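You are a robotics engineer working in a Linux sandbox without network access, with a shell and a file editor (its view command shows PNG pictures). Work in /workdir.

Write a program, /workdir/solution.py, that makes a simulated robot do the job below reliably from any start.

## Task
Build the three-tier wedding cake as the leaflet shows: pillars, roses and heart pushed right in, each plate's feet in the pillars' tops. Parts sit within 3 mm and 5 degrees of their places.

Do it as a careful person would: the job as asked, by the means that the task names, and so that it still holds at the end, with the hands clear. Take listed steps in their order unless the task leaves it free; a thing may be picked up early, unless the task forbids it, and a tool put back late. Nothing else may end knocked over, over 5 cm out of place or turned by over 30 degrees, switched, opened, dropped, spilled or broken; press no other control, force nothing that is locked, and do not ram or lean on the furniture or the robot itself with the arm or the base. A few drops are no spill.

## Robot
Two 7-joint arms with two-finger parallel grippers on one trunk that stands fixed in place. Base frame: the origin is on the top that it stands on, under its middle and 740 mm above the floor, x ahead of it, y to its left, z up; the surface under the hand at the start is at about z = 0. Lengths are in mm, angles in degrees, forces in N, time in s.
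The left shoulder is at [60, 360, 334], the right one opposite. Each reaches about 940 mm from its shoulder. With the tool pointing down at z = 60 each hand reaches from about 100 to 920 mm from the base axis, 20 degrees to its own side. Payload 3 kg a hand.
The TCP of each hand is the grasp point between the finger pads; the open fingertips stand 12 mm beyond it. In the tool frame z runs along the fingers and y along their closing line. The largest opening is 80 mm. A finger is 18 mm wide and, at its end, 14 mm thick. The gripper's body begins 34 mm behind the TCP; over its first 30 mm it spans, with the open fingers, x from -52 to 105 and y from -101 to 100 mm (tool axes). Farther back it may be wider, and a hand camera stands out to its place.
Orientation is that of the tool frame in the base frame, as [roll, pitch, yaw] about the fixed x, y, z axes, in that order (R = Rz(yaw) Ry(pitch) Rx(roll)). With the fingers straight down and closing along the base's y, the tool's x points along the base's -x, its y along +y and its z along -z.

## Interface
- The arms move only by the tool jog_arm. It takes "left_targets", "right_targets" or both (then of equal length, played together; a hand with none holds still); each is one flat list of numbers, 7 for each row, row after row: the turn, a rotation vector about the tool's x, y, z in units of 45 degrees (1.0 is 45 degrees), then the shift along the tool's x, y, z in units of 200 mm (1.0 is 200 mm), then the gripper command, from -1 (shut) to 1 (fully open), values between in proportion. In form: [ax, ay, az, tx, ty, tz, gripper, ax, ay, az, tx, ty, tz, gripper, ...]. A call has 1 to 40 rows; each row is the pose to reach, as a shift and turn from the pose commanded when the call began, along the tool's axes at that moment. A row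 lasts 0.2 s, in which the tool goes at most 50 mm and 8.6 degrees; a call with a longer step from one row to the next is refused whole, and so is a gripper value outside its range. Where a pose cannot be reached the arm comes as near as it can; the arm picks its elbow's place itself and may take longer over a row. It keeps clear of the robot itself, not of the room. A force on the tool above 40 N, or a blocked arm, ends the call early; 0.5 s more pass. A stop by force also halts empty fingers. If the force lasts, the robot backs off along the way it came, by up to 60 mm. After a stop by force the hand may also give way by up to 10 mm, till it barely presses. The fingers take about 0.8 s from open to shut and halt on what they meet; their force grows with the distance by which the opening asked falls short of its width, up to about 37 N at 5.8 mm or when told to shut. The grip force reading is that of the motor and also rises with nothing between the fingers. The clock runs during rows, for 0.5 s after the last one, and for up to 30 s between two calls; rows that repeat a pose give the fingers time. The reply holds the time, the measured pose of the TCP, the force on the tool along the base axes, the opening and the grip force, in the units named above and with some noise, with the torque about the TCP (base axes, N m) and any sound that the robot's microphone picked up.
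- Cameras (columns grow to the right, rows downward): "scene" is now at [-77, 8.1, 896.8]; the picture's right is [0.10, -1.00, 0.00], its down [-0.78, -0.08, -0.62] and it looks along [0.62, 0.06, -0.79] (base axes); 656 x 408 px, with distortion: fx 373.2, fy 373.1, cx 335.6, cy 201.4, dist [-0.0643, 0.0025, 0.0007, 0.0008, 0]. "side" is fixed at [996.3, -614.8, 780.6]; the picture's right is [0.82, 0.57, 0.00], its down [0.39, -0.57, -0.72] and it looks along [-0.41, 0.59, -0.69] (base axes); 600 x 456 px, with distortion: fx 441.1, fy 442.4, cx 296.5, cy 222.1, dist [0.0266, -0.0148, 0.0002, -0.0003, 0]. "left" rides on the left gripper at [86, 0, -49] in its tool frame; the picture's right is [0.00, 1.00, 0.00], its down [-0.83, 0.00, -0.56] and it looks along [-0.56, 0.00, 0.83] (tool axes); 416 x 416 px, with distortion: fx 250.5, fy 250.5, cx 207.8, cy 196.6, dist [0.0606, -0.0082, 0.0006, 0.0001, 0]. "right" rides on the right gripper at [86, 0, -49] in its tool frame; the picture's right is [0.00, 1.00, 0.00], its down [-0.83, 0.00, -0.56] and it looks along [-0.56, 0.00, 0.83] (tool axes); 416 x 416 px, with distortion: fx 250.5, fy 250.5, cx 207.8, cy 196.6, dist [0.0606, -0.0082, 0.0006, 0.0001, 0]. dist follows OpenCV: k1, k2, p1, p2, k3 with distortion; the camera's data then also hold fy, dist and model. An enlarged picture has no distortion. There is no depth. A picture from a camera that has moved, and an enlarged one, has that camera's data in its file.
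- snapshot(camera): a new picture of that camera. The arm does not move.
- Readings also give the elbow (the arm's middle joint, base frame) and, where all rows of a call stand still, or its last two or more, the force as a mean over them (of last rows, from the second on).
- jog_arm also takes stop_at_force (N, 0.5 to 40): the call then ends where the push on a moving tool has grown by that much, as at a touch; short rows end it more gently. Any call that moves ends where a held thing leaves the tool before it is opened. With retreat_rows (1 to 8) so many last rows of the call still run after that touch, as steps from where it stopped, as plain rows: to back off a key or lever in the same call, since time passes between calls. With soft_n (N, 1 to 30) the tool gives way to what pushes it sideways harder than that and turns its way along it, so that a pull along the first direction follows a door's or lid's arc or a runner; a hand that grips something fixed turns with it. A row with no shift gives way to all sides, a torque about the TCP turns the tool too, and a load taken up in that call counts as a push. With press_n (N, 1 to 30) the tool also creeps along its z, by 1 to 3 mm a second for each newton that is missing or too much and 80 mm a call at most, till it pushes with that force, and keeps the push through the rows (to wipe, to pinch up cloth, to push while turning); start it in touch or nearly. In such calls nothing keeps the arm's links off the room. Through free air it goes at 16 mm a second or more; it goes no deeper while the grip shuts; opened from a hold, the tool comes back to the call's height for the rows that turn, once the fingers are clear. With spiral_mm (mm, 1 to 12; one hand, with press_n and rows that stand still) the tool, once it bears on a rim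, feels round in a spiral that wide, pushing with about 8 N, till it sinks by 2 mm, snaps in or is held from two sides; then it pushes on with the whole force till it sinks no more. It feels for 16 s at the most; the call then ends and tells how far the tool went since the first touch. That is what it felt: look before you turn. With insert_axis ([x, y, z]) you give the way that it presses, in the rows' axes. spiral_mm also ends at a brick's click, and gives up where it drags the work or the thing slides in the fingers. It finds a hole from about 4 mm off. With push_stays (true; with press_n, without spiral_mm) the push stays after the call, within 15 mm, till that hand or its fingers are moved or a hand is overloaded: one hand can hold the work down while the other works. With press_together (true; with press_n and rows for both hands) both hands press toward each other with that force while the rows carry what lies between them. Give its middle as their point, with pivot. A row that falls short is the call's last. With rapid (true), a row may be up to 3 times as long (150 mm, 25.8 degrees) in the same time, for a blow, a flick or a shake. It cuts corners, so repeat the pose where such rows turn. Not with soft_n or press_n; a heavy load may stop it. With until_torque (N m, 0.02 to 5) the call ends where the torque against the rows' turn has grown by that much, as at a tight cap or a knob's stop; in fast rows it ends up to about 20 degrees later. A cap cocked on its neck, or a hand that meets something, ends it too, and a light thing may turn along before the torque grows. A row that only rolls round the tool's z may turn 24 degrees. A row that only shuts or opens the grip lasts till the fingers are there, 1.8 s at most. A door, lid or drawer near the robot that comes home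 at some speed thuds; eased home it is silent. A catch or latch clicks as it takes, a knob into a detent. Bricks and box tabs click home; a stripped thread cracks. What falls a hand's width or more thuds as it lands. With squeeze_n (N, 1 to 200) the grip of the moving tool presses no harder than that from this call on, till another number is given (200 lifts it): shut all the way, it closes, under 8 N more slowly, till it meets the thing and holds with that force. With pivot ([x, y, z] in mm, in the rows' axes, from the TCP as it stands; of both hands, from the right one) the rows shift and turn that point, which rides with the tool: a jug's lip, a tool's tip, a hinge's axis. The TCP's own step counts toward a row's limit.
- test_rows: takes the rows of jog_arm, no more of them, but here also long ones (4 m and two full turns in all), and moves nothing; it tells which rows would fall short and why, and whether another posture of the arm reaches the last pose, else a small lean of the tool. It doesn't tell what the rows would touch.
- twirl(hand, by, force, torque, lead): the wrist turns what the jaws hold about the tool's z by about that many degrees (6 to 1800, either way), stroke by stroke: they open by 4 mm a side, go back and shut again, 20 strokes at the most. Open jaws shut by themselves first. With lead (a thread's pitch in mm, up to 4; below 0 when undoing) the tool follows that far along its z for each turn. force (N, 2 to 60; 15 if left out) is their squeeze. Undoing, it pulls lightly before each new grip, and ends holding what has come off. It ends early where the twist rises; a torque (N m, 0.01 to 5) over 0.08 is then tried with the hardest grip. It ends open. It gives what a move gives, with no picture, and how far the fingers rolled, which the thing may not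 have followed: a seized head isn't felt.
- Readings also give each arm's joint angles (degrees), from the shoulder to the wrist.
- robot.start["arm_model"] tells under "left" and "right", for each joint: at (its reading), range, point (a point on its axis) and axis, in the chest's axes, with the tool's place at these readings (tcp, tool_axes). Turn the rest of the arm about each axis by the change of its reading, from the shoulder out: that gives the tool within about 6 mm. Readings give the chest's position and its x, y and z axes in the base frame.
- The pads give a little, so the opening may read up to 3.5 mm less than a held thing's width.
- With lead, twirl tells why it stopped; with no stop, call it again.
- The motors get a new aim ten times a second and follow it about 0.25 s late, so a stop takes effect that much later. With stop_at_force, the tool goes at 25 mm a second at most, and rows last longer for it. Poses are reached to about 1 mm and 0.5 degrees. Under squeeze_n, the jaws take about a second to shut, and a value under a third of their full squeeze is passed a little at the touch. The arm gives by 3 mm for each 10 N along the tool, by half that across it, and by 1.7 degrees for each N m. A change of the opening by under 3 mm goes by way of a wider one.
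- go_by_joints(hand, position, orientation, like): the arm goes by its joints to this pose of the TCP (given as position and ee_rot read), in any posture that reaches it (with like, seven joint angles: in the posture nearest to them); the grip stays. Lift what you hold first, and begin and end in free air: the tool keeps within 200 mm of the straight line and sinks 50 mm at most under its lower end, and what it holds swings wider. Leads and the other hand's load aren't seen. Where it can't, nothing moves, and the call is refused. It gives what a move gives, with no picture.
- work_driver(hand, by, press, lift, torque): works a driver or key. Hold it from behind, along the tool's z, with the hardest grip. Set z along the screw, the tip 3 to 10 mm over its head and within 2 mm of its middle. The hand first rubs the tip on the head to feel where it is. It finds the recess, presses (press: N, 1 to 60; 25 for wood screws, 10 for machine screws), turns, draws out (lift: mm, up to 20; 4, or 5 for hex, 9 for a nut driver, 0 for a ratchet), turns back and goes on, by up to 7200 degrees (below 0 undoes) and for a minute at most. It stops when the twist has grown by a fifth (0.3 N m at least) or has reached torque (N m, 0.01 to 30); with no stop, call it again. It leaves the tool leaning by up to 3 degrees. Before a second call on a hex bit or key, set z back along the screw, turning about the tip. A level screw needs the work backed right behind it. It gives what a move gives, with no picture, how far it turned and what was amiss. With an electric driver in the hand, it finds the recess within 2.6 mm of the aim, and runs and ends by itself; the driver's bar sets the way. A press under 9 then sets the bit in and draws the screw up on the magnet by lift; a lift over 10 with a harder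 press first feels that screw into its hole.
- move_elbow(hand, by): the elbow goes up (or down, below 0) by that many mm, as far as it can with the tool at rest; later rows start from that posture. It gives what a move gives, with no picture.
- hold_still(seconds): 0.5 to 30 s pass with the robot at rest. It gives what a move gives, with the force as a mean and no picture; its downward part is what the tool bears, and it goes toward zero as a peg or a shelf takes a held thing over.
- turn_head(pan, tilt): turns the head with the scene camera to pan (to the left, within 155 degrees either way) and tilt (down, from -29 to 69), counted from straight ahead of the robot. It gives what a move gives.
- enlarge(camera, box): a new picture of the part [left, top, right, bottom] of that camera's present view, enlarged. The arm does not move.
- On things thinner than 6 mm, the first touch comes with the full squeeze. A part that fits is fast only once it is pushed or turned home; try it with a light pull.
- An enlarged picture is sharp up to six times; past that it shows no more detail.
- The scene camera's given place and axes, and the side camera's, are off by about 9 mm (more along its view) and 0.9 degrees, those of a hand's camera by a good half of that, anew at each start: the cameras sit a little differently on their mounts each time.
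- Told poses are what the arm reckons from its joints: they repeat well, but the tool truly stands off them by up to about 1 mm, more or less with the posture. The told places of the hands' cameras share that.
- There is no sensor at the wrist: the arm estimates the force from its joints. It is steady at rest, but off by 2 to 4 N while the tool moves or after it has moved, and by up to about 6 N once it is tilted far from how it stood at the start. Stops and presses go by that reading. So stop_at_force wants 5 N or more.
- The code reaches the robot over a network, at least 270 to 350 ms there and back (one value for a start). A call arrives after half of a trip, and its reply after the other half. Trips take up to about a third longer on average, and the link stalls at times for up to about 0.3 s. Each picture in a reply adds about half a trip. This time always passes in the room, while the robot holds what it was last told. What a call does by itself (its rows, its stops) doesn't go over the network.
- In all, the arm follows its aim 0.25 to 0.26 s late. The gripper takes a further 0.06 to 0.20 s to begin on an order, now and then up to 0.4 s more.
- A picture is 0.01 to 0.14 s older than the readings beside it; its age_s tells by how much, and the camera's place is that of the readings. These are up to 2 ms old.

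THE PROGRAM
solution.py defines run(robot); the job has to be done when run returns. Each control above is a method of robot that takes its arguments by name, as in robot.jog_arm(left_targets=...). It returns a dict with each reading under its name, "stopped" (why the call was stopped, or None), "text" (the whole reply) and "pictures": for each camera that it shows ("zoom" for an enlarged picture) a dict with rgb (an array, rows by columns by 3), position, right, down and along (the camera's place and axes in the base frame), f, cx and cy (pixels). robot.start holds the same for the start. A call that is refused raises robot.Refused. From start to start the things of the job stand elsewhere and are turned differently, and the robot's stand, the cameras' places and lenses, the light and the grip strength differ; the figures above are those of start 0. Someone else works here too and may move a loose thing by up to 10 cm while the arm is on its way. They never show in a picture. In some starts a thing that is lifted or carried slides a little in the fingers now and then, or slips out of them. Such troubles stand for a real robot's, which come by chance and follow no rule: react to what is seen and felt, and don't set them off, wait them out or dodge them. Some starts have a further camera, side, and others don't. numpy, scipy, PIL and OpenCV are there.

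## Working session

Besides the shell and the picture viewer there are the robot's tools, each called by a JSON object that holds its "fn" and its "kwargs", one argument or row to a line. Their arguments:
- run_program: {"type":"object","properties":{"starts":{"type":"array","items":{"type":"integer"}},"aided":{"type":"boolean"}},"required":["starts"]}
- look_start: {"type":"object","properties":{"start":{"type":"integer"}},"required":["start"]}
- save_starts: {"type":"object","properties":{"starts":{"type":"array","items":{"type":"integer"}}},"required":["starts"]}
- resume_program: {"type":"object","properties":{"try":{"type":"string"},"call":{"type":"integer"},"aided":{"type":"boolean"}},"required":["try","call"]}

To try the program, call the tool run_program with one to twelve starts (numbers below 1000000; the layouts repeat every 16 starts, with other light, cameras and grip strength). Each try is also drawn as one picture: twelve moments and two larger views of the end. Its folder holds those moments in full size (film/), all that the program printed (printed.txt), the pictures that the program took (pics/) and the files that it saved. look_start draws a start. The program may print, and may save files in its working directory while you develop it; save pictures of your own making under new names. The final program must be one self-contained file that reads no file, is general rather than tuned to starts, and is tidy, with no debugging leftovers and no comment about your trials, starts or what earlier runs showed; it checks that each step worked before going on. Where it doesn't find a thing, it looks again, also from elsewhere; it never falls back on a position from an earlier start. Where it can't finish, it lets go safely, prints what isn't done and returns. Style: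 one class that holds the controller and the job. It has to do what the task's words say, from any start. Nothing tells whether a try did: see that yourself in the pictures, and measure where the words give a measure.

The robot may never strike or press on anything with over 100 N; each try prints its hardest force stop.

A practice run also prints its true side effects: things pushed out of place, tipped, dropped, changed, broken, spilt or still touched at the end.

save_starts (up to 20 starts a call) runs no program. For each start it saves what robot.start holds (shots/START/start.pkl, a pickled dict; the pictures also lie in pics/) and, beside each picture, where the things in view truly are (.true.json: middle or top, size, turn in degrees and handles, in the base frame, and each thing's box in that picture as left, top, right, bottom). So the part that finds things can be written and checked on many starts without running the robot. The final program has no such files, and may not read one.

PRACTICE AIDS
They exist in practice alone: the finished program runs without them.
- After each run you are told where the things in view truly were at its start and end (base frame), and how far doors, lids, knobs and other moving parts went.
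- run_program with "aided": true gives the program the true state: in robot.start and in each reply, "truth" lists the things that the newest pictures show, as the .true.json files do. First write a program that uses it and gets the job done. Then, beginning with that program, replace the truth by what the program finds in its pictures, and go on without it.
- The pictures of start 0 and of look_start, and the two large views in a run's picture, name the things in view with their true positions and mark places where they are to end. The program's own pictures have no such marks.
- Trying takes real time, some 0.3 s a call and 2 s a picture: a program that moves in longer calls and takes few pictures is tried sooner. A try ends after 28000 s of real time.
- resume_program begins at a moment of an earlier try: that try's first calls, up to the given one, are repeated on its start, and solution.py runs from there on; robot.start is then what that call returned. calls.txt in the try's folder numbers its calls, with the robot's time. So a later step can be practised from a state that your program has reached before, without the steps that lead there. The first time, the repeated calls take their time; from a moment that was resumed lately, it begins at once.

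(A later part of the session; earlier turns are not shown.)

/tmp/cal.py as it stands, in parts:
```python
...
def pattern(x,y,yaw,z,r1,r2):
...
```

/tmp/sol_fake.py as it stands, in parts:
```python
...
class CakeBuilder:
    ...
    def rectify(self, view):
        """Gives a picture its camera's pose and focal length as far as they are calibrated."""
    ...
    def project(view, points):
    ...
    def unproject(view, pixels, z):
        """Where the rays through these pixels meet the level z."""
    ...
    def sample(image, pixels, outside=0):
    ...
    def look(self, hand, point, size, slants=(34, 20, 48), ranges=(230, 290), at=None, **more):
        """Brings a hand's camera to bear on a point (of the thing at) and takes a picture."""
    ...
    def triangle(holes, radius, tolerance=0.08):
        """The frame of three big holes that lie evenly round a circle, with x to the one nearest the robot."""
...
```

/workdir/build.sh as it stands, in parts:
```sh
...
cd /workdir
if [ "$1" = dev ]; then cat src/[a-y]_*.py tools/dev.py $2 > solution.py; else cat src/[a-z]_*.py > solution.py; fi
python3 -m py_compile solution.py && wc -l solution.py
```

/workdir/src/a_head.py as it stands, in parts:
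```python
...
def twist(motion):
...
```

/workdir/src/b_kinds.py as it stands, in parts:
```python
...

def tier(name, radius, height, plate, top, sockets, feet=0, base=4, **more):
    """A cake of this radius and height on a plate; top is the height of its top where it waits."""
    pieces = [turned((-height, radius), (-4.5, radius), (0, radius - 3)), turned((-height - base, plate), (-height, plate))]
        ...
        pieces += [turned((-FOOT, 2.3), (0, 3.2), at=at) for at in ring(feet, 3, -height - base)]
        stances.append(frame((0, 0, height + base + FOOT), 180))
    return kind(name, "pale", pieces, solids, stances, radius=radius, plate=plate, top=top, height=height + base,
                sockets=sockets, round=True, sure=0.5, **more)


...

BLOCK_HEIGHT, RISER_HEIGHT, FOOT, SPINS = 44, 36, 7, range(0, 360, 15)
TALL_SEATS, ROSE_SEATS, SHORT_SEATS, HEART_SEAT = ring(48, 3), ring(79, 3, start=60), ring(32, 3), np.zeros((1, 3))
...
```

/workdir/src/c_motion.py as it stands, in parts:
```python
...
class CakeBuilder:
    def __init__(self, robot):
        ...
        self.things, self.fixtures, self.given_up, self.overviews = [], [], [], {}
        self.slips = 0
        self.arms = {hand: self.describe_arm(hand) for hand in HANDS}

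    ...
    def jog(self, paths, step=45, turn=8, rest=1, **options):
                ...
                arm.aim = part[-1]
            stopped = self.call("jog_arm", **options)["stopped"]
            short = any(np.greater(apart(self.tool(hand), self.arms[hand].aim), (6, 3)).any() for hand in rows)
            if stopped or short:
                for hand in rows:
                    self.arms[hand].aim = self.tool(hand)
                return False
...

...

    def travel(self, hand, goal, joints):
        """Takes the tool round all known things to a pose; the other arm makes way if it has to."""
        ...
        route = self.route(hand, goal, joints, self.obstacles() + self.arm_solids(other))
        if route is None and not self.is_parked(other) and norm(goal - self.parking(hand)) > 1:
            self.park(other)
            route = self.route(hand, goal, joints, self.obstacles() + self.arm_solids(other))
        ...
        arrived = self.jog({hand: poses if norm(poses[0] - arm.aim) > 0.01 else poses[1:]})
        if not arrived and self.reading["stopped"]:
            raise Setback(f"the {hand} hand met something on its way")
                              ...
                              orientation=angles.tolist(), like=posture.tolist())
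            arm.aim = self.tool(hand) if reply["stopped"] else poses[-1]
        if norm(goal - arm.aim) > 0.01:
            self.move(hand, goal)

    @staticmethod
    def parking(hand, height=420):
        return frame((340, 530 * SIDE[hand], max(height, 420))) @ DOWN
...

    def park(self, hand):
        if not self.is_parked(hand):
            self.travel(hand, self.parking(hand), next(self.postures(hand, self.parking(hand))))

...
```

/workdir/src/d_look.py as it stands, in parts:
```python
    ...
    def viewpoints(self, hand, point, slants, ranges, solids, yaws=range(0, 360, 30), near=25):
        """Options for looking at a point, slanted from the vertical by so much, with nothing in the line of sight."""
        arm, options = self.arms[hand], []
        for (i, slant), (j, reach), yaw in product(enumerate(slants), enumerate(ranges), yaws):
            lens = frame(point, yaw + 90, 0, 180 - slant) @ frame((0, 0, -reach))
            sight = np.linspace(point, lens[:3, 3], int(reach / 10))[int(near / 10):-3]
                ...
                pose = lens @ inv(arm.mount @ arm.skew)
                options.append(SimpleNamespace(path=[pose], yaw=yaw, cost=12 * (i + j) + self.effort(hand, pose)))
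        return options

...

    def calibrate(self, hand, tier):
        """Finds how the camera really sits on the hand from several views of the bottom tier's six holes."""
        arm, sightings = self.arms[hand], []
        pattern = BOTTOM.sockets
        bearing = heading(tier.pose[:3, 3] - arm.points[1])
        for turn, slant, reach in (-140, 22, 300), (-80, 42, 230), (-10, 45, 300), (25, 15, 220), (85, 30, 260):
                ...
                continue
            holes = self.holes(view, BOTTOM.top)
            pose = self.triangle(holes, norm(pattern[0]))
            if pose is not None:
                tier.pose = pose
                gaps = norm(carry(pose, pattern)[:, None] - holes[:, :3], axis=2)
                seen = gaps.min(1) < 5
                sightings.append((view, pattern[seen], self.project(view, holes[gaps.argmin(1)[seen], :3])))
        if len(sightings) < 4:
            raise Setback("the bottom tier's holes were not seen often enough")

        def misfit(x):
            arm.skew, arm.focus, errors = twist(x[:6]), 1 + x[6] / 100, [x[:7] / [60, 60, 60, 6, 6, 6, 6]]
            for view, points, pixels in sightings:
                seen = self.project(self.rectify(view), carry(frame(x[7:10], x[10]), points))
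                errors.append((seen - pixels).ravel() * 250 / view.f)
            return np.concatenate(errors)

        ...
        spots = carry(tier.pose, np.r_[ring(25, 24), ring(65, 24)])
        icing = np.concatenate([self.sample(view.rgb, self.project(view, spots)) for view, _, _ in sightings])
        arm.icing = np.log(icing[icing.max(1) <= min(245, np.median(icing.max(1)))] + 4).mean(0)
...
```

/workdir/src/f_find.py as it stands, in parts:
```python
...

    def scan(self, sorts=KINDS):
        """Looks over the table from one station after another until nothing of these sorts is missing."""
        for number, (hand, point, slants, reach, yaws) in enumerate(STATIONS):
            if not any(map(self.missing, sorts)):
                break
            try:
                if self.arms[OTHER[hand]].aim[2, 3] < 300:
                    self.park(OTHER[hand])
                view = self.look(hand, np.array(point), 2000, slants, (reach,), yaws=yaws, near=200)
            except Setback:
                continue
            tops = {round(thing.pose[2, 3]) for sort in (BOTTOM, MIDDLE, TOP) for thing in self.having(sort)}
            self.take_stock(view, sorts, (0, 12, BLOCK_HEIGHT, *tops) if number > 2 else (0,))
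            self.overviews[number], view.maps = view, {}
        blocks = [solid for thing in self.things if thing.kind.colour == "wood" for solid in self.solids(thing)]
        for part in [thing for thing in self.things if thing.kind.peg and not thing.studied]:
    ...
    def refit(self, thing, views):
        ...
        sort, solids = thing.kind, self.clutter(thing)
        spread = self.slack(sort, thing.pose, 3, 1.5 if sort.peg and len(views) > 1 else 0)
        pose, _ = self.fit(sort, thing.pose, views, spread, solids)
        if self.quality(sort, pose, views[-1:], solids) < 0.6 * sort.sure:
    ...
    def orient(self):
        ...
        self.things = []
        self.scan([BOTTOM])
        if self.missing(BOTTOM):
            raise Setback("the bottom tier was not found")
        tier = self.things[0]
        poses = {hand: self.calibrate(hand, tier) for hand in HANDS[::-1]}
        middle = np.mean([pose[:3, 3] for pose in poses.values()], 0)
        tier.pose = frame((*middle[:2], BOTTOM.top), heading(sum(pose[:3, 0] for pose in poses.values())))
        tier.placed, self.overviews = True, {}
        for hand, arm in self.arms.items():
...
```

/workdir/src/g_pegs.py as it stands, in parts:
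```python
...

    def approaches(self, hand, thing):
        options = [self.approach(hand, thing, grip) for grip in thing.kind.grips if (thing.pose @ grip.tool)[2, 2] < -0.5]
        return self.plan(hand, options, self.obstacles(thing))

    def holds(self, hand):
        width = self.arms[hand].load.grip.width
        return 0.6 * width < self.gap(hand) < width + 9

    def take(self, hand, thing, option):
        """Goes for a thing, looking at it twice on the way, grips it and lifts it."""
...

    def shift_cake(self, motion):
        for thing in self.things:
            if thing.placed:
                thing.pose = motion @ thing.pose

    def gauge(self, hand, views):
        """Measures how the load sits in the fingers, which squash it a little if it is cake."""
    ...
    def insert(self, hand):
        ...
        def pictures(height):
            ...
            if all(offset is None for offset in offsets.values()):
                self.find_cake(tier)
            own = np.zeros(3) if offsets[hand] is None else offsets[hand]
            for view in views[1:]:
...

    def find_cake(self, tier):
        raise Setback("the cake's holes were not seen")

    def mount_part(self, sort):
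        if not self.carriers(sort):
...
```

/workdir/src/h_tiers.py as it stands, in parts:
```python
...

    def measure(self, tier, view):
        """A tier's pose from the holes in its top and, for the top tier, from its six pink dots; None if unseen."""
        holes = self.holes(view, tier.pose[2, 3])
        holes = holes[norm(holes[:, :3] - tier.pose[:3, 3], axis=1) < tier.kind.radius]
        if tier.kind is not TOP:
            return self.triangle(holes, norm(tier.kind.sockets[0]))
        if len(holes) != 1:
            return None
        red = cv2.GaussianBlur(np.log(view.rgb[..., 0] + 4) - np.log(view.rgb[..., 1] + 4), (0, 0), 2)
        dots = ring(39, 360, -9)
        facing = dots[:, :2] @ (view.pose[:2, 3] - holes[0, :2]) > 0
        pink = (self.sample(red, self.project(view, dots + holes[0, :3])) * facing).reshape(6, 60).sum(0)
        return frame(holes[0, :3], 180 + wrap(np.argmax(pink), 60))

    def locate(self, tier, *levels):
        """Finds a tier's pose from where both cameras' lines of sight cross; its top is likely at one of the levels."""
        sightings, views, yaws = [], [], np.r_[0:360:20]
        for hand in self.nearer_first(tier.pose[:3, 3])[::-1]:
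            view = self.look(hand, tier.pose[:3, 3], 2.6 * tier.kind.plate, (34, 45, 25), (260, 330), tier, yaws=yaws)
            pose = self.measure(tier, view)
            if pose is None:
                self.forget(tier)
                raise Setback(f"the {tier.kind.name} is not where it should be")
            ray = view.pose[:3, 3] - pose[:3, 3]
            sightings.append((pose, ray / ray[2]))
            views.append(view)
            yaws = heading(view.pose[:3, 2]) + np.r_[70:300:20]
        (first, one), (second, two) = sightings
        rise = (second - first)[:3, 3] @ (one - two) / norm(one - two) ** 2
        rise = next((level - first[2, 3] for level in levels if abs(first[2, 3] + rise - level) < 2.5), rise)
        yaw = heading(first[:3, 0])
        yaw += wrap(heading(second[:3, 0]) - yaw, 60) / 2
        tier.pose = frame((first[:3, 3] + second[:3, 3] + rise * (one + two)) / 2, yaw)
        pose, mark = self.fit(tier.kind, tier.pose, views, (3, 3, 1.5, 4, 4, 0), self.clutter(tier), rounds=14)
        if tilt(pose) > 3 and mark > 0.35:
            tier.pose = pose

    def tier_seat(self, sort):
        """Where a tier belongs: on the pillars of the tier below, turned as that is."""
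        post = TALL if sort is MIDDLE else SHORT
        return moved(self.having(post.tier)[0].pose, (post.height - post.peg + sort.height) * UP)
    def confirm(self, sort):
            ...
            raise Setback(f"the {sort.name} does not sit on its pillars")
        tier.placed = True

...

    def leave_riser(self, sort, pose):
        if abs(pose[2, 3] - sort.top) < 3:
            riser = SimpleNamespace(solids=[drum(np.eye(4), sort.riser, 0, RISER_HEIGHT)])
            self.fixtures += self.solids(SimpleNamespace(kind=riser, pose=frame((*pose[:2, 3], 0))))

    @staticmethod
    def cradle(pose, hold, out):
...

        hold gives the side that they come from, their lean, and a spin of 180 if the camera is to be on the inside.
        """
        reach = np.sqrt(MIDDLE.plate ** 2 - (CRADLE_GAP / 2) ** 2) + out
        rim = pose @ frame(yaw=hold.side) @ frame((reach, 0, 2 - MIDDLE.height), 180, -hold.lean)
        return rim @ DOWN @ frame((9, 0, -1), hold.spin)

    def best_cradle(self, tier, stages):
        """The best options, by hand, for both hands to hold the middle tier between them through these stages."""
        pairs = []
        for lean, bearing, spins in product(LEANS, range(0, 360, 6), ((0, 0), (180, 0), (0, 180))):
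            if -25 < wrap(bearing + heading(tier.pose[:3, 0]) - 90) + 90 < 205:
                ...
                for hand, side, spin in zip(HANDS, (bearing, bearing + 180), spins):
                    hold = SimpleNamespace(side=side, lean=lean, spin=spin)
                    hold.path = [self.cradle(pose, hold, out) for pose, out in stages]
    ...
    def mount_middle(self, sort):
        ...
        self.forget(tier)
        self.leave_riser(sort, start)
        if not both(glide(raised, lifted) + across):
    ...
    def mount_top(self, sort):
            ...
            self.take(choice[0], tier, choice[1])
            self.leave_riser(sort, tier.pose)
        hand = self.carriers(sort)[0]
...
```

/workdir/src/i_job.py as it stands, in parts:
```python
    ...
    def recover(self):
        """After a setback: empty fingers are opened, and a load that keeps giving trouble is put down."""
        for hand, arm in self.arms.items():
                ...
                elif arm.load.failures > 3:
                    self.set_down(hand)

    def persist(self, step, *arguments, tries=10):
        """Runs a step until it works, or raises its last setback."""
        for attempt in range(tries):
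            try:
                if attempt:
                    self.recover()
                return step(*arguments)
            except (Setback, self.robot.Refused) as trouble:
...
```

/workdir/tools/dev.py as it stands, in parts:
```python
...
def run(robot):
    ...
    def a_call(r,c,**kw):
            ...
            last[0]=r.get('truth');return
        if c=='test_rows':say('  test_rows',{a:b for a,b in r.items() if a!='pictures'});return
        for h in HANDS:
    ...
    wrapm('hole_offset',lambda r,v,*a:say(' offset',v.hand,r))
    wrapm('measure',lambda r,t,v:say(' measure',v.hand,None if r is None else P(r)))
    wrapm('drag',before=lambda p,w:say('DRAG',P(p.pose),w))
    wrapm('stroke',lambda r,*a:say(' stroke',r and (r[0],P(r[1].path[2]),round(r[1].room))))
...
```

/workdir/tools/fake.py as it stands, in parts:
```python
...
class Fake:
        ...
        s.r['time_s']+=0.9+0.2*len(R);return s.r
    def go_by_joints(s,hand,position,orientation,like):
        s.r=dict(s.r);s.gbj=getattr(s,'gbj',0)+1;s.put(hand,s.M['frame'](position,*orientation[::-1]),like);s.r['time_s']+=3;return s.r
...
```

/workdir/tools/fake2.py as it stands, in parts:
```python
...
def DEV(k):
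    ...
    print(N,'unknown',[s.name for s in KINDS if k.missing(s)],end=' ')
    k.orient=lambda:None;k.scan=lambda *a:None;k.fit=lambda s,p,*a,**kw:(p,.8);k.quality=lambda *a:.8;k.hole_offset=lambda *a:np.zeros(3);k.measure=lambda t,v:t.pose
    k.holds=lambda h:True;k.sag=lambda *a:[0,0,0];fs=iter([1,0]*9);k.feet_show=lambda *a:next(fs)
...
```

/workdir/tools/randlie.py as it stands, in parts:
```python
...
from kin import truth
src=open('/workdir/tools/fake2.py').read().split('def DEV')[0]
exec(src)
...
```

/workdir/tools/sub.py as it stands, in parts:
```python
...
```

```bash
cd /workdir && export PYTHONPATH=$PYTHONPATH:tools && python3 - <<'E'
from sub import sub
# --- motion
sub('c','''            if stopped or short:
                for hand in rows:''','''            if stopped or short:
                self.call("hold_still", seconds=0.5)
                for hand in rows:''')
sub('c','''            stopped = self.call("jog_arm", **options)["stopped"]
''','''            self.stopped = self.call("jog_arm", **options)["stopped"]
''')
sub('c',"            if stopped or short:","            if self.stopped or short:")
sub('c','''self.slips = 0''','''self.stopped, self.slips, self.setbacks = None, 0, 0''')
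sub('c','''    def travel(self, hand, goal, joints):''','''    def travel(self, hand, goal, joints, first=True):''')
sub('c','''        if route is None and not self.is_parked(other) and norm(goal - self.parking(hand)) > 1:
            self.park(other)''','''        if route is None and first and not self.is_parked(other):
            self.park(other, first=False)''')
sub('c','''        if not arrived and self.reading["stopped"]:''','''        if self.stopped:''')
sub('c','''            arm.aim = self.tool(hand) if reply["stopped"] else poses[-1]
        if norm(goal - arm.aim) > 0.01:
            self.move(hand, goal)
''','''            arm.aim = self.tool(hand) if reply["stopped"] else poses[-1]
        if apart(self.tool(hand), arm.aim)[0] > 2.5:
            arm.aim = self.tool(hand)
        if norm(goal - arm.aim) > 0.01:
            self.move(hand, goal)
''')
sub('c','''    def park(self, hand):
        if not self.is_parked(hand):
            self.travel(hand, self.parking(hand), next(self.postures(hand, self.parking(hand))))''','''    def park(self, hand, first=True):
        if not self.is_parked(hand):
            self.travel(hand, self.parking(hand), next(self.postures(hand, self.parking(hand))), first)''')
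# --- looking from elsewhere after setbacks
sub('d','''        """Options for looking at a point, slanted from the vertical by so much, with nothing in the line of sight."""''',
'''        """Options for looking at a point, slanted from the vertical by so much, with nothing in the line of sight.

        After a setback their costs are shuffled a little, so that the next look comes from elsewhere.
        """''')
sub('d','''                options.append(SimpleNamespace(path=[pose], yaw=yaw, cost=12 * (i + j) + self.effort(hand, pose)))''',
'''                cost = 12 * (i + j) + self.effort(hand, pose) + self.random.uniform(0, 20 * min(self.setbacks, 4))
                options.append(SimpleNamespace(path=[pose], yaw=yaw, cost=cost))''')
sub('d','''    def calibrate(self, hand, tier):''','''    def sight_cake(self, view):
        """The bottom tier's pose by its holes, and those that a picture shows with their pixels; None if too few."""
        holes = self.holes(view, BOTTOM.top)
        pose = self.triangle(holes, norm(TALL_SEATS[0]))
        if pose is None:
            return None
        gaps = norm(carry(pose, BOTTOM.sockets)[:, None] - holes[:, :3], axis=2)
        seen = gaps.min(1) < 5
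        pixels = self.project(view, holes[gaps.argmin(1)[seen], :3])
        return SimpleNamespace(view=view, pose=pose, points=BOTTOM.sockets[seen], pixels=pixels) if seen.sum() > 3 else None

    def calibrate(self, hand, tier):''')
sub('d','''        pattern = BOTTOM.sockets
''','')
sub('d','''            holes = self.holes(view, BOTTOM.top)
            pose = self.triangle(holes, norm(pattern[0]))
            if pose is not None:
                tier.pose = pose
                gaps = norm(carry(pose, pattern)[:, None] - holes[:, :3], axis=2)
                seen = gaps.min(1) < 5
                sightings.append((view, pattern[seen], self.project(view, holes[gaps.argmin(1)[seen], :3])))
''','''            sighting = self.sight_cake(view)
            if sighting:
                tier.pose = sighting.pose
                sightings.append(sighting)
''')
sub('d','''            for view, points, pixels in sightings:
                seen = self.project(self.rectify(view), carry(frame(x[7:10], x[10]), points))
                errors.append((seen - pixels).ravel() * 250 / view.f)''','''            for seen in sightings:
                pixels = self.project(self.rectify(seen.view), carry(frame(x[7:10], x[10]), seen.points))
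                errors.append((pixels - seen.pixels).ravel() * 250 / seen.view.f)''')
sub('d','''self.sample(view.rgb, self.project(view, spots)) for view, _, _ in sightings''','''self.sample(seen.view.rgb, self.project(seen.view, spots)) for seen in sightings''')
# --- scanning
sub('f','''    def scan(self, sorts=KINDS):
        """Looks over the table from one station after another until nothing of these sorts is missing."""
        for number, (hand, point, slants, reach, yaws) in enumerate(STATIONS):
            if not any(map(self.missing, sorts)):
                break
            try:
                if self.arms[OTHER[hand]].aim[2, 3] < 300:
                    self.park(OTHER[hand])
                view = self.look(hand, np.array(point), 2000, slants, (reach,), yaws=yaws, near=200)
            except Setback:
                continue
            tops = {round(thing.pose[2, 3]) for sort in (BOTTOM, MIDDLE, TOP) for thing in self.having(sort)}
            self.take_stock(view, sorts, (0, 12, BLOCK_HEIGHT, *tops) if number > 2 else (0,))
            self.overviews[number], view.maps = view, {}
''','''    def tour(self):
        """Yields the number of one station after another, with the picture from there."""
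        for number, (hand, point, slants, reach, yaws) in enumerate(STATIONS):
            try:
                if self.arms[OTHER[hand]].aim[2, 3] < 300:
                    self.park(OTHER[hand])
                view = self.look(hand, np.array(point), 2000, slants, (reach,), yaws=yaws, near=200)
            except Setback:
                continue
            yield number, view

    def scan(self, sorts):
        """Looks over the table until nothing of these sorts is missing."""
        for number, view in self.tour() if any(map(self.missing, sorts)) else []:
            tops = {round(thing.pose[2, 3]) for sort in (BOTTOM, MIDDLE, TOP) for thing in self.having(sort)}
            self.take_stock(view, sorts, (0, 12, BLOCK_HEIGHT, *tops) if number > 2 else (0,))
            self.overviews[number], view.maps = view, {}
            if not any(map(self.missing, sorts)):
                break
''')
sub('f','''        self.scan([BOTTOM])
        if self.missing(BOTTOM):
            raise Setback("the bottom tier was not found")
        tier = self.things[0]
''','''        sighting = next(filter(None, (self.sight_cake(view) for _, view in self.tour())), None)
        if sighting is None:
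            raise Setback("the bottom tier was not found")
        tier = self.add(BOTTOM, sighting.pose)
''')
sub('f',"        tier.placed, self.overviews = True, {}","        tier.placed = True")
sub('f','''        spread = self.slack(sort, thing.pose, 3, 1.5 if sort.peg and len(views) > 1 else 0)
''','''        spread = np.array(self.slack(sort, thing.pose, 3, 1.5 if sort.peg else 0))
        spread[2:5] *= len(views) > 1
''')
s=open('src/f_find.py').read()
s+='''
    def find_cake(self):
        """Checks where the cake stands by its outline, and how it is turned by the dark of its holes and roses."""
        cake, hand = self.having(BOTTOM)[0], min(HANDS, key=lambda hand: self.arms[hand].load is not None)
        placed = [thing for thing in self.things if thing.placed]
        self.park(OTHER[hand])
        view = self.look(hand, cake.pose[:3, 3], 2000, (12, 25), (450,), near=400)

        def paleness(poses, points):
            return self.sample(self.colour(view, "pale"), self.project(view, carry(poses, points))).mean(1)

        poses = cake.pose @ twist(lattice(*[range(-132, 133, 6)] * 2, *[[0]] * 4))
        pose = poses[np.argmax(paleness(poses, ring(92, 60)) - paleness(poses, ring(135, 60, -BOTTOM.top)) / 2)]
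        pose, mark = self.fit(BOTTOM, pose, [view], (6, 6, 0, 0, 0, 0), self.clutter(*placed), rounds=14)
        dark = [socket + ring(bore / 2, 8) for socket, bore in zip(BOTTOM.sockets, BOTTOM.bores)]
        dark += [carry(inv(cake.pose) @ rose.pose, ring(13, 24, 43)) for rose in self.having(ROSE) if rose.placed]
        poses = pose @ twist(lattice(*[[0]] * 5, np.arange(-60, 60, 0.5)))
        shade = np.convolve(np.tile(paleness(poses, np.concatenate(dark)), 3), np.ones(9), "same")[240:480]
        pose = poses[shade.argmin()]
        if mark > 0.35 and np.greater(apart(pose, cake.pose), (4, 4)).any():
            motion = pose @ inv(cake.pose)
            for thing in placed:
                thing.pose = motion @ thing.pose
'''
open('src/f_find.py','w').write(s)
sub('g','''    def shift_cake(self, motion):
        for thing in self.things:
            if thing.placed:
                thing.pose = motion @ thing.pose

''','')
sub('g','''    def find_cake(self, tier):
        raise Setback("the cake's holes were not seen")

''','')
sub('g','''                self.find_cake(tier)
''','''                self.find_cake()
                raise Setback(f"the holes in the {tier.kind.name} were not seen")
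''')
sub('g','''    def approaches(self, hand, thing):
        options = [self.approach(hand, thing, grip) for grip in thing.kind.grips if (thing.pose @ grip.tool)[2, 2] < -0.5]
        return self.plan(hand, options, self.obstacles(thing))
''','''    def approaches(self, hand, thing):
        """Yields the ways to take a thing; there are none for a part that lies under something."""
        sort, solids = thing.kind, self.obstacles(thing)
        rooms = [self.clearance(sort.bulk, solids[1:], moved(thing.pose, rise * UP)) for rise in range(0, 70, 8)]
        if tilt(thing.pose) > 45 and min(rooms) < min(rooms[0], 1) - 2:
            return iter([])
        options = [self.approach(hand, thing, grip) for grip in sort.grips if (thing.pose @ grip.tool)[2, 2] < -0.5]
        return self.plan(hand, options, solids)
''')
sub('i','''            try:
                if attempt:
                    self.recover()''','''            self.setbacks = attempt
            try:
                if attempt:
                    self.recover()''')
sub('i','''                    self.set_down(hand)

    def persist''','''                    self.set_down(hand)
        if self.setbacks % 4 == 3 and any(thing.placed for thing in self.things):
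            self.find_cake()

    def persist''')
sub('i','''"""After a setback: empty fingers are opened, and a load that keeps giving trouble is put down."""''','''"""After a setback: opens empty fingers; if setbacks go on, puts the load down and checks the cake's place."""''')
# --- tiers
sub('b','''def tier(name, radius, height, plate, top, sockets, feet=0, base=4, **more):
    """A cake of this radius and height on a plate; top is the height of its top where it waits."""''','''def tier(name, radius, height, plate, top, sockets, feet=0, riser=0, base=4, **more):
    """A cake of this radius and height on a plate; top is the height of its top where it waits on its riser."""''')
sub('b','''        stances.append(frame((0, 0, height + base + FOOT), 180))
''','''        solids.append(drum(np.eye(4), riser, -top, -height - base))
        stances.append(frame((0, 0, height + base + FOOT), 180))
''')
sub('b',"BLOCK_HEIGHT, RISER_HEIGHT, FOOT, SPINS = 44, 36, 7,","BLOCK_HEIGHT, FOOT, SPINS = 44, 7,")
sub('h','''    def leave_riser(self, sort, pose):
        if abs(pose[2, 3] - sort.top) < 3:
            riser = SimpleNamespace(solids=[drum(np.eye(4), sort.riser, 0, RISER_HEIGHT)])
            self.fixtures += self.solids(SimpleNamespace(kind=riser, pose=frame((*pose[:2, 3], 0))))
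''','''    def leave_riser(self, tier):
        if abs(tier.pose[2, 3] - tier.kind.top) < 3:
            self.fixtures.append(self.solids(tier)[-1])
''')
sub('h',"self.leave_riser(sort, start)","self.leave_riser(tier)")
sub('h',"self.leave_riser(sort, tier.pose)","self.leave_riser(tier)")
sub('h',"return rim @ DOWN @ frame((9, 0, -1), hold.spin)","return rim @ DOWN @ frame((9, 0, -hold.depth), hold.spin)")
sub('h','''        hold gives the side that they come from, their lean, and a spin of 180 if the camera is to be on the inside.
''','''        hold gives the side that they come from, their lean, the depth beyond the TCP at which the rim touches
        them, and a spin of 180 if the camera is to be on the inside.
''')
sub('h',"hold = SimpleNamespace(side=side, lean=lean, spin=spin)","hold = SimpleNamespace(side=side, lean=lean, depth=depth, spin=spin)")
sub('h','''        pairs = []
        for lean''','''        pairs, depth = [], max(1, 13.5 + MIDDLE.height - tier.pose[2, 3])
        for lean''')
s=open('src/h_tiers.py').read()
a=s.index("    def measure");b=s.index("    def tier_seat")
s=s[:a]+'''    def measure(self, tier, view):
        """Where a picture shows a tier, in the frame in which it is expected, and the slope of the line of sight.

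        It goes by the holes in its top and, for the top tier, by its six pink dots. None if they are not seen.
        """
        view = SimpleNamespace(**{**vars(view), "pose": inv(tier.pose) @ view.pose})
        holes, pose = self.holes(view, 0), None
        holes = holes[norm(holes[:, :3], axis=1) < tier.kind.radius]
        if tier.kind is not TOP:
            pose = self.triangle(holes, norm(tier.kind.sockets[0]))
        elif len(holes) == 1:
            red = cv2.GaussianBlur(np.log(view.rgb[..., 0] + 4) - np.log(view.rgb[..., 1] + 4), (0, 0), 2)
            dots = ring(39, 360, -9)
            facing = dots[:, :2] @ (view.pose[:2, 3] - holes[0, :2]) > 0
            pink = (self.sample(red, self.project(view, dots + holes[0, :3])) * facing).reshape(6, 60).sum(0)
            pose = frame(holes[0, :3], np.argmax(pink))
        return None if pose is None else (pose, (view.pose - pose)[:3, 3] / view.pose[2, 3])

    def locate(self, tier, *levels):
        """Finds a tier's pose from where both cameras' lines of sight cross; its top is likely at one of the levels."""
        sort, views, yaws = tier.kind, [], np.r_[0:360:20]
        for hand in self.nearer_first(tier.pose[:3, 3])[::-1]:
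            views.append(self.look(hand, tier.pose[:3, 3], 2.6 * sort.plate, (34, 45, 25), (260, 330), tier, yaws=yaws))
            yaws = heading(views[-1].pose[:3, 2]) + np.r_[70:300:20]
        tier.pose = frame(tier.pose[:3, 3], 180)
        if not all(self.measure(tier, view) for view in views):
            tier.pose = self.fit(sort, tier.pose, views, (12, 12, 10, 12, 12, 0), self.clutter(tier), rounds=20)[0]
        sightings = [self.measure(tier, view) for view in views]
        if not all(sightings):
            self.forget(tier)
            raise Setback(f"the {sort.name} is not where it should be")
        (first, one), (second, two) = sightings
        rise = (second - first)[:3, 3] @ (one - two) / norm(one - two) ** 2
        rise = next((level for level in np.subtract(levels, tier.pose[2, 3]) if abs(rise - level) < 2.5), rise)
        yaw, period = heading(first[:3, 0]), 60 if sort is TOP else 120
        yaw = wrap(yaw + wrap(heading(second[:3, 0]) - yaw, 60) / 2, period)
        tier.pose = tier.pose @ frame((first[:3, 3] + second[:3, 3] + rise * (one + two)) / 2, yaw)
        pose, mark = self.fit(sort, tier.pose, views, (3, 3, 1.5, 4, 4, 0), self.clutter(tier), rounds=14)
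        tier.pose = pose if tilt(pose) > 3 and mark > 0.35 else frame(tier.pose[:3, 3], heading(tier.pose[:3, 0]))

'''+s[b:]
open('src/h_tiers.py','w').write(s)
sub('tools/dev.py',"None if r is None else P(r)))\n    wrapm('drag'","None if r is None else P(t.pose@r[0])))\n    wrapm('find_cake',lambda r:say('CAKE',P(k.having(BOTTOM)[0].pose)))\n    wrapm('drag'")
sub('tools/dev.py',"if c=='test_rows'","if c=='hold_still':return\n        if c=='test_rows'")
sub('tools/fake2.py',"k.measure=lambda t,v:t.pose","k.locate=lambda t,*a,f=k.locate:[k.look(h,t.pose[:3,3],200,(34,45,25),(260,330),t) for h in k.nearer_first(t.pose[:3,3])[::-1]]")
sub('tools/fake.py',"    def go_by_joints","    def hold_still(s,**k):return s.r\n    def go_by_joints")
E
./build.sh dev; cat > /tmp/t19.py <<'E'
from lg import *
# offline: locate on logged picture pairs; sight_cake on first views
for run in ['021_start104','021_start114','021_start122','021_start110','019_start1']:
    k,L=opn(run);V=L['views'];ids=[i for i,v in enumerate(V) if 'locate' in v.stack]
    for a,b in list(zip(ids[::1],ids[1:]))[:9]:
        if b!=a+1 and run!='021_start122':continue
        if V[a].hand==V[b].hand and b==a+1:continue
        state(k,V[a]);c=k.unproject(V[a],np.array([[208,208.]]),150)[0]
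        tier=min([t for t in k.things if t.kind in [] or t.kind is MIDDLE or t.kind is TOP],key=lambda t:norm(k.project(V[a],[t.pose[:3,3]])[0]-208)+abs(2.6*t.kind.plate*V[a].f/norm(V[a].pose[:3,3]-t.pose[:3,3])-416))
        it=iter([V[a],V[b]]);k.look=lambda *x,**kw:next(it);z=tier.pose[2,3]
        try:k.locate(tier,z);r=(tier.pose[:3,3].round(1),round(tilt(tier.pose),1),round(heading(tier.pose[:3,0])%360-90,1))
        except Setback as e:r=e
        print(run,a,b,tier.kind.name,r,[(t['centre'],t['tilt'],t['yaw']) for t in V[a].truth if tier.kind.name[:3] in t['name'][:3] and 'tier' in t['name']])
k,L=opn('021_start111');print([None if (s:=k.sight_cake(v)) is None else (s.pose[:2,3].round().tolist(),len(s.points)) for v in L['views'][:24]])
E
python3 /tmp/t19.py
```

```text
1763 solution.py
021_start104 88 89 middle tier (array([495.6, 346.5,  95. ]), np.float64(0.0), np.float64(116.5)) [([496.0, 347.0, 62.0], 0, 116.0)]
021_start104 98 99 middle tier (array([613.6, 100. , 207. ]), np.float64(0.0), np.float64(89.7)) [([614.0, 100.0, 174.0], 0, 90.0)]
021_start104 124 125 top tier (array([ 512.2, -113.4,   85. ]), np.float64(0.0), np.float64(81.5)) [([513.0, -114.0, 57.0], 0, 81.0)]
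021_start104 132 133 top tier (array([613.4,  99.7, 301. ]), np.float64(0.0), np.float64(89.5)) [([614.0, 100.0, 273.0], 0, 90.0)]
021_start114 85 86 middle tier (array([496.3, 308.8,  95. ]), np.float64(0.0), np.float64(95.5)) [([496.0, 309.0, 62.0], 0, 96.0)]
021_start114 95 96 middle tier (array([613.5,  49.5, 207. ]), np.float64(0.0), np.float64(90.3)) [([614.0, 50.0, 174.0], 0, 90.0)]
021_start114 121 122 top tier (array([ 523.7, -167.3,   85. ]), np.float64(0.0), np.float64(97.0)) [([524.0, -167.0, 57.0], 0, 97.0)]
021_start114 129 130 top tier (array([614.2,  49.3, 301. ]), np.float64(0.0), np.float64(90.0)) [([614.0, 50.0, 273.0], 0, 90.0)]
021_start122 104 105 middle tier (array([537.2, 271.3,  95. ]), np.float64(0.0), np.float64(92.9)) [([537.0, 271.0, 62.0], 0, 93.0)]
021_start122 105 114 middle tier the middle tier is not where it should be [([537.0, 271.0, 62.0], 0, 93.0)]
021_start122 114 115 middle tier (array([615.7,  50.5, 207. ]), np.float64(0.0), np.float64(89.6)) [([616.0, 50.0, 174.0], 0, 90.0)]
021_start122 115 140 middle tier the middle tier is not where it should be [([616.0, 50.0, 174.0], 0, 90.0)]
021_start122 140 180 top tier the top tier is not where it should be [([600.0, -304.0, 39.0], 21, 104.0)]
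021_start122 180 219 top tier the top tier is not where it should be [([600.0, -304.0, 39.0], 21, 104.0)]
021_start122 219 261 top tier the top tier is not where it should be [([600.0, -304.0, 39.0], 21, 104.0)]
021_start122 261 303 top tier the top tier is not where it should be [([600.0, -304.0, 39.0], 21, 104.0)]
021_start122 303 345 top tier the top tier is not where it should be [([600.0, -304.0, 39.0], 21, 104.0)]
021_start110 107 108 middle tier (array([550.7, 288.1,  95. ]), np.float64(0.0), np.float64(108.3)) [([550.0, 288.0, 62.0], 0, 108.0)]
021_start110 118 119 middle tier (array([550.2, 290.1,  95. ]), np.float64(0.0), np.float64(106.2)) [([550.0, 290.0, 62.0], 0, 106.0)]
019_start1 80 81 middle tier (array([520.5, 293.8,  95. ]), np.float64(0.0), np.float64(88.5)) [([520.0, 293.0, 62.0], 0, 89.0)]
019_start1 90 91 middle tier (array([614.7,  49.8, 207. ]), np.float64(0.0), np.float64(90.1)) [([615.0, 49.0, 174.0], 0, 90.0)]
019_start1 116 117 top tier (array([ 546.9, -232.4,   85. ]), np.float64(0.0), np.float64(62.5)) [([547.0, -233.0, 57.0], 0, 123.0)]
019_start1 131 132 top tier (array([614.6,  50.2, 301. ]), np.float64(0.0), np.float64(89.5)) [([614.0, 49.0, 273.0], 0, 90.0)]
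[([619.0, 59.0], 5), ([623.0, 54.0], 6), ([606.0, 41.0], 5), ([606.0, 41.0], 5), ([610.0, 51.0], 6), ([609.0, 48.0], 6), ([613.0, 42.0], 6), ([610.0, 44.0], 5), None, None, None, None, ([616.0, 42.0], 6), ([616.0, 42.0], 6), None, None, None, None, None, None, ([603.0, 44.0], 5), ([603.0, 44.0], 5), None, ([609.0, 43.0], 5)]
```

```bash
cd /workdir && export PYTHONPATH=$PYTHONPATH:tools; (python3 tools/fake2.py 5 7 > /tmp/o1 2>&1 & python3 tools/fake2.py 13 15 > /tmp/o2 2>&1; wait); cat /tmp/o1 /tmp/o2 | cut -c1-200; grep -h END runs/021*/trace.txt
```

```text
5 unknown ['pillar block'] The cake is built.
  sim 469 s, real 44 s, calls 171
7 unknown ['pillar block'] The cake is built.
  sim 460 s, real 34 s, calls 171
13 unknown ['pillar block'] The cake is built.
  sim 470 s, real 28 s, calls 172
15 unknown ['pillar block'] The cake is built.
  sim 474 s, real 31 s, calls 172
813/1190 #389 END MB 244 cpu 58.35
877/1113 #385 END MB 206 cpu 86.60
250/315 #133 END MB 222 cpu 10.31
712/1005 #357 END MB 243 cpu 50.34
358/507 #184 END MB 195 cpu 29.60
1635/2356 #928 END MB 445 cpu 153.44
```

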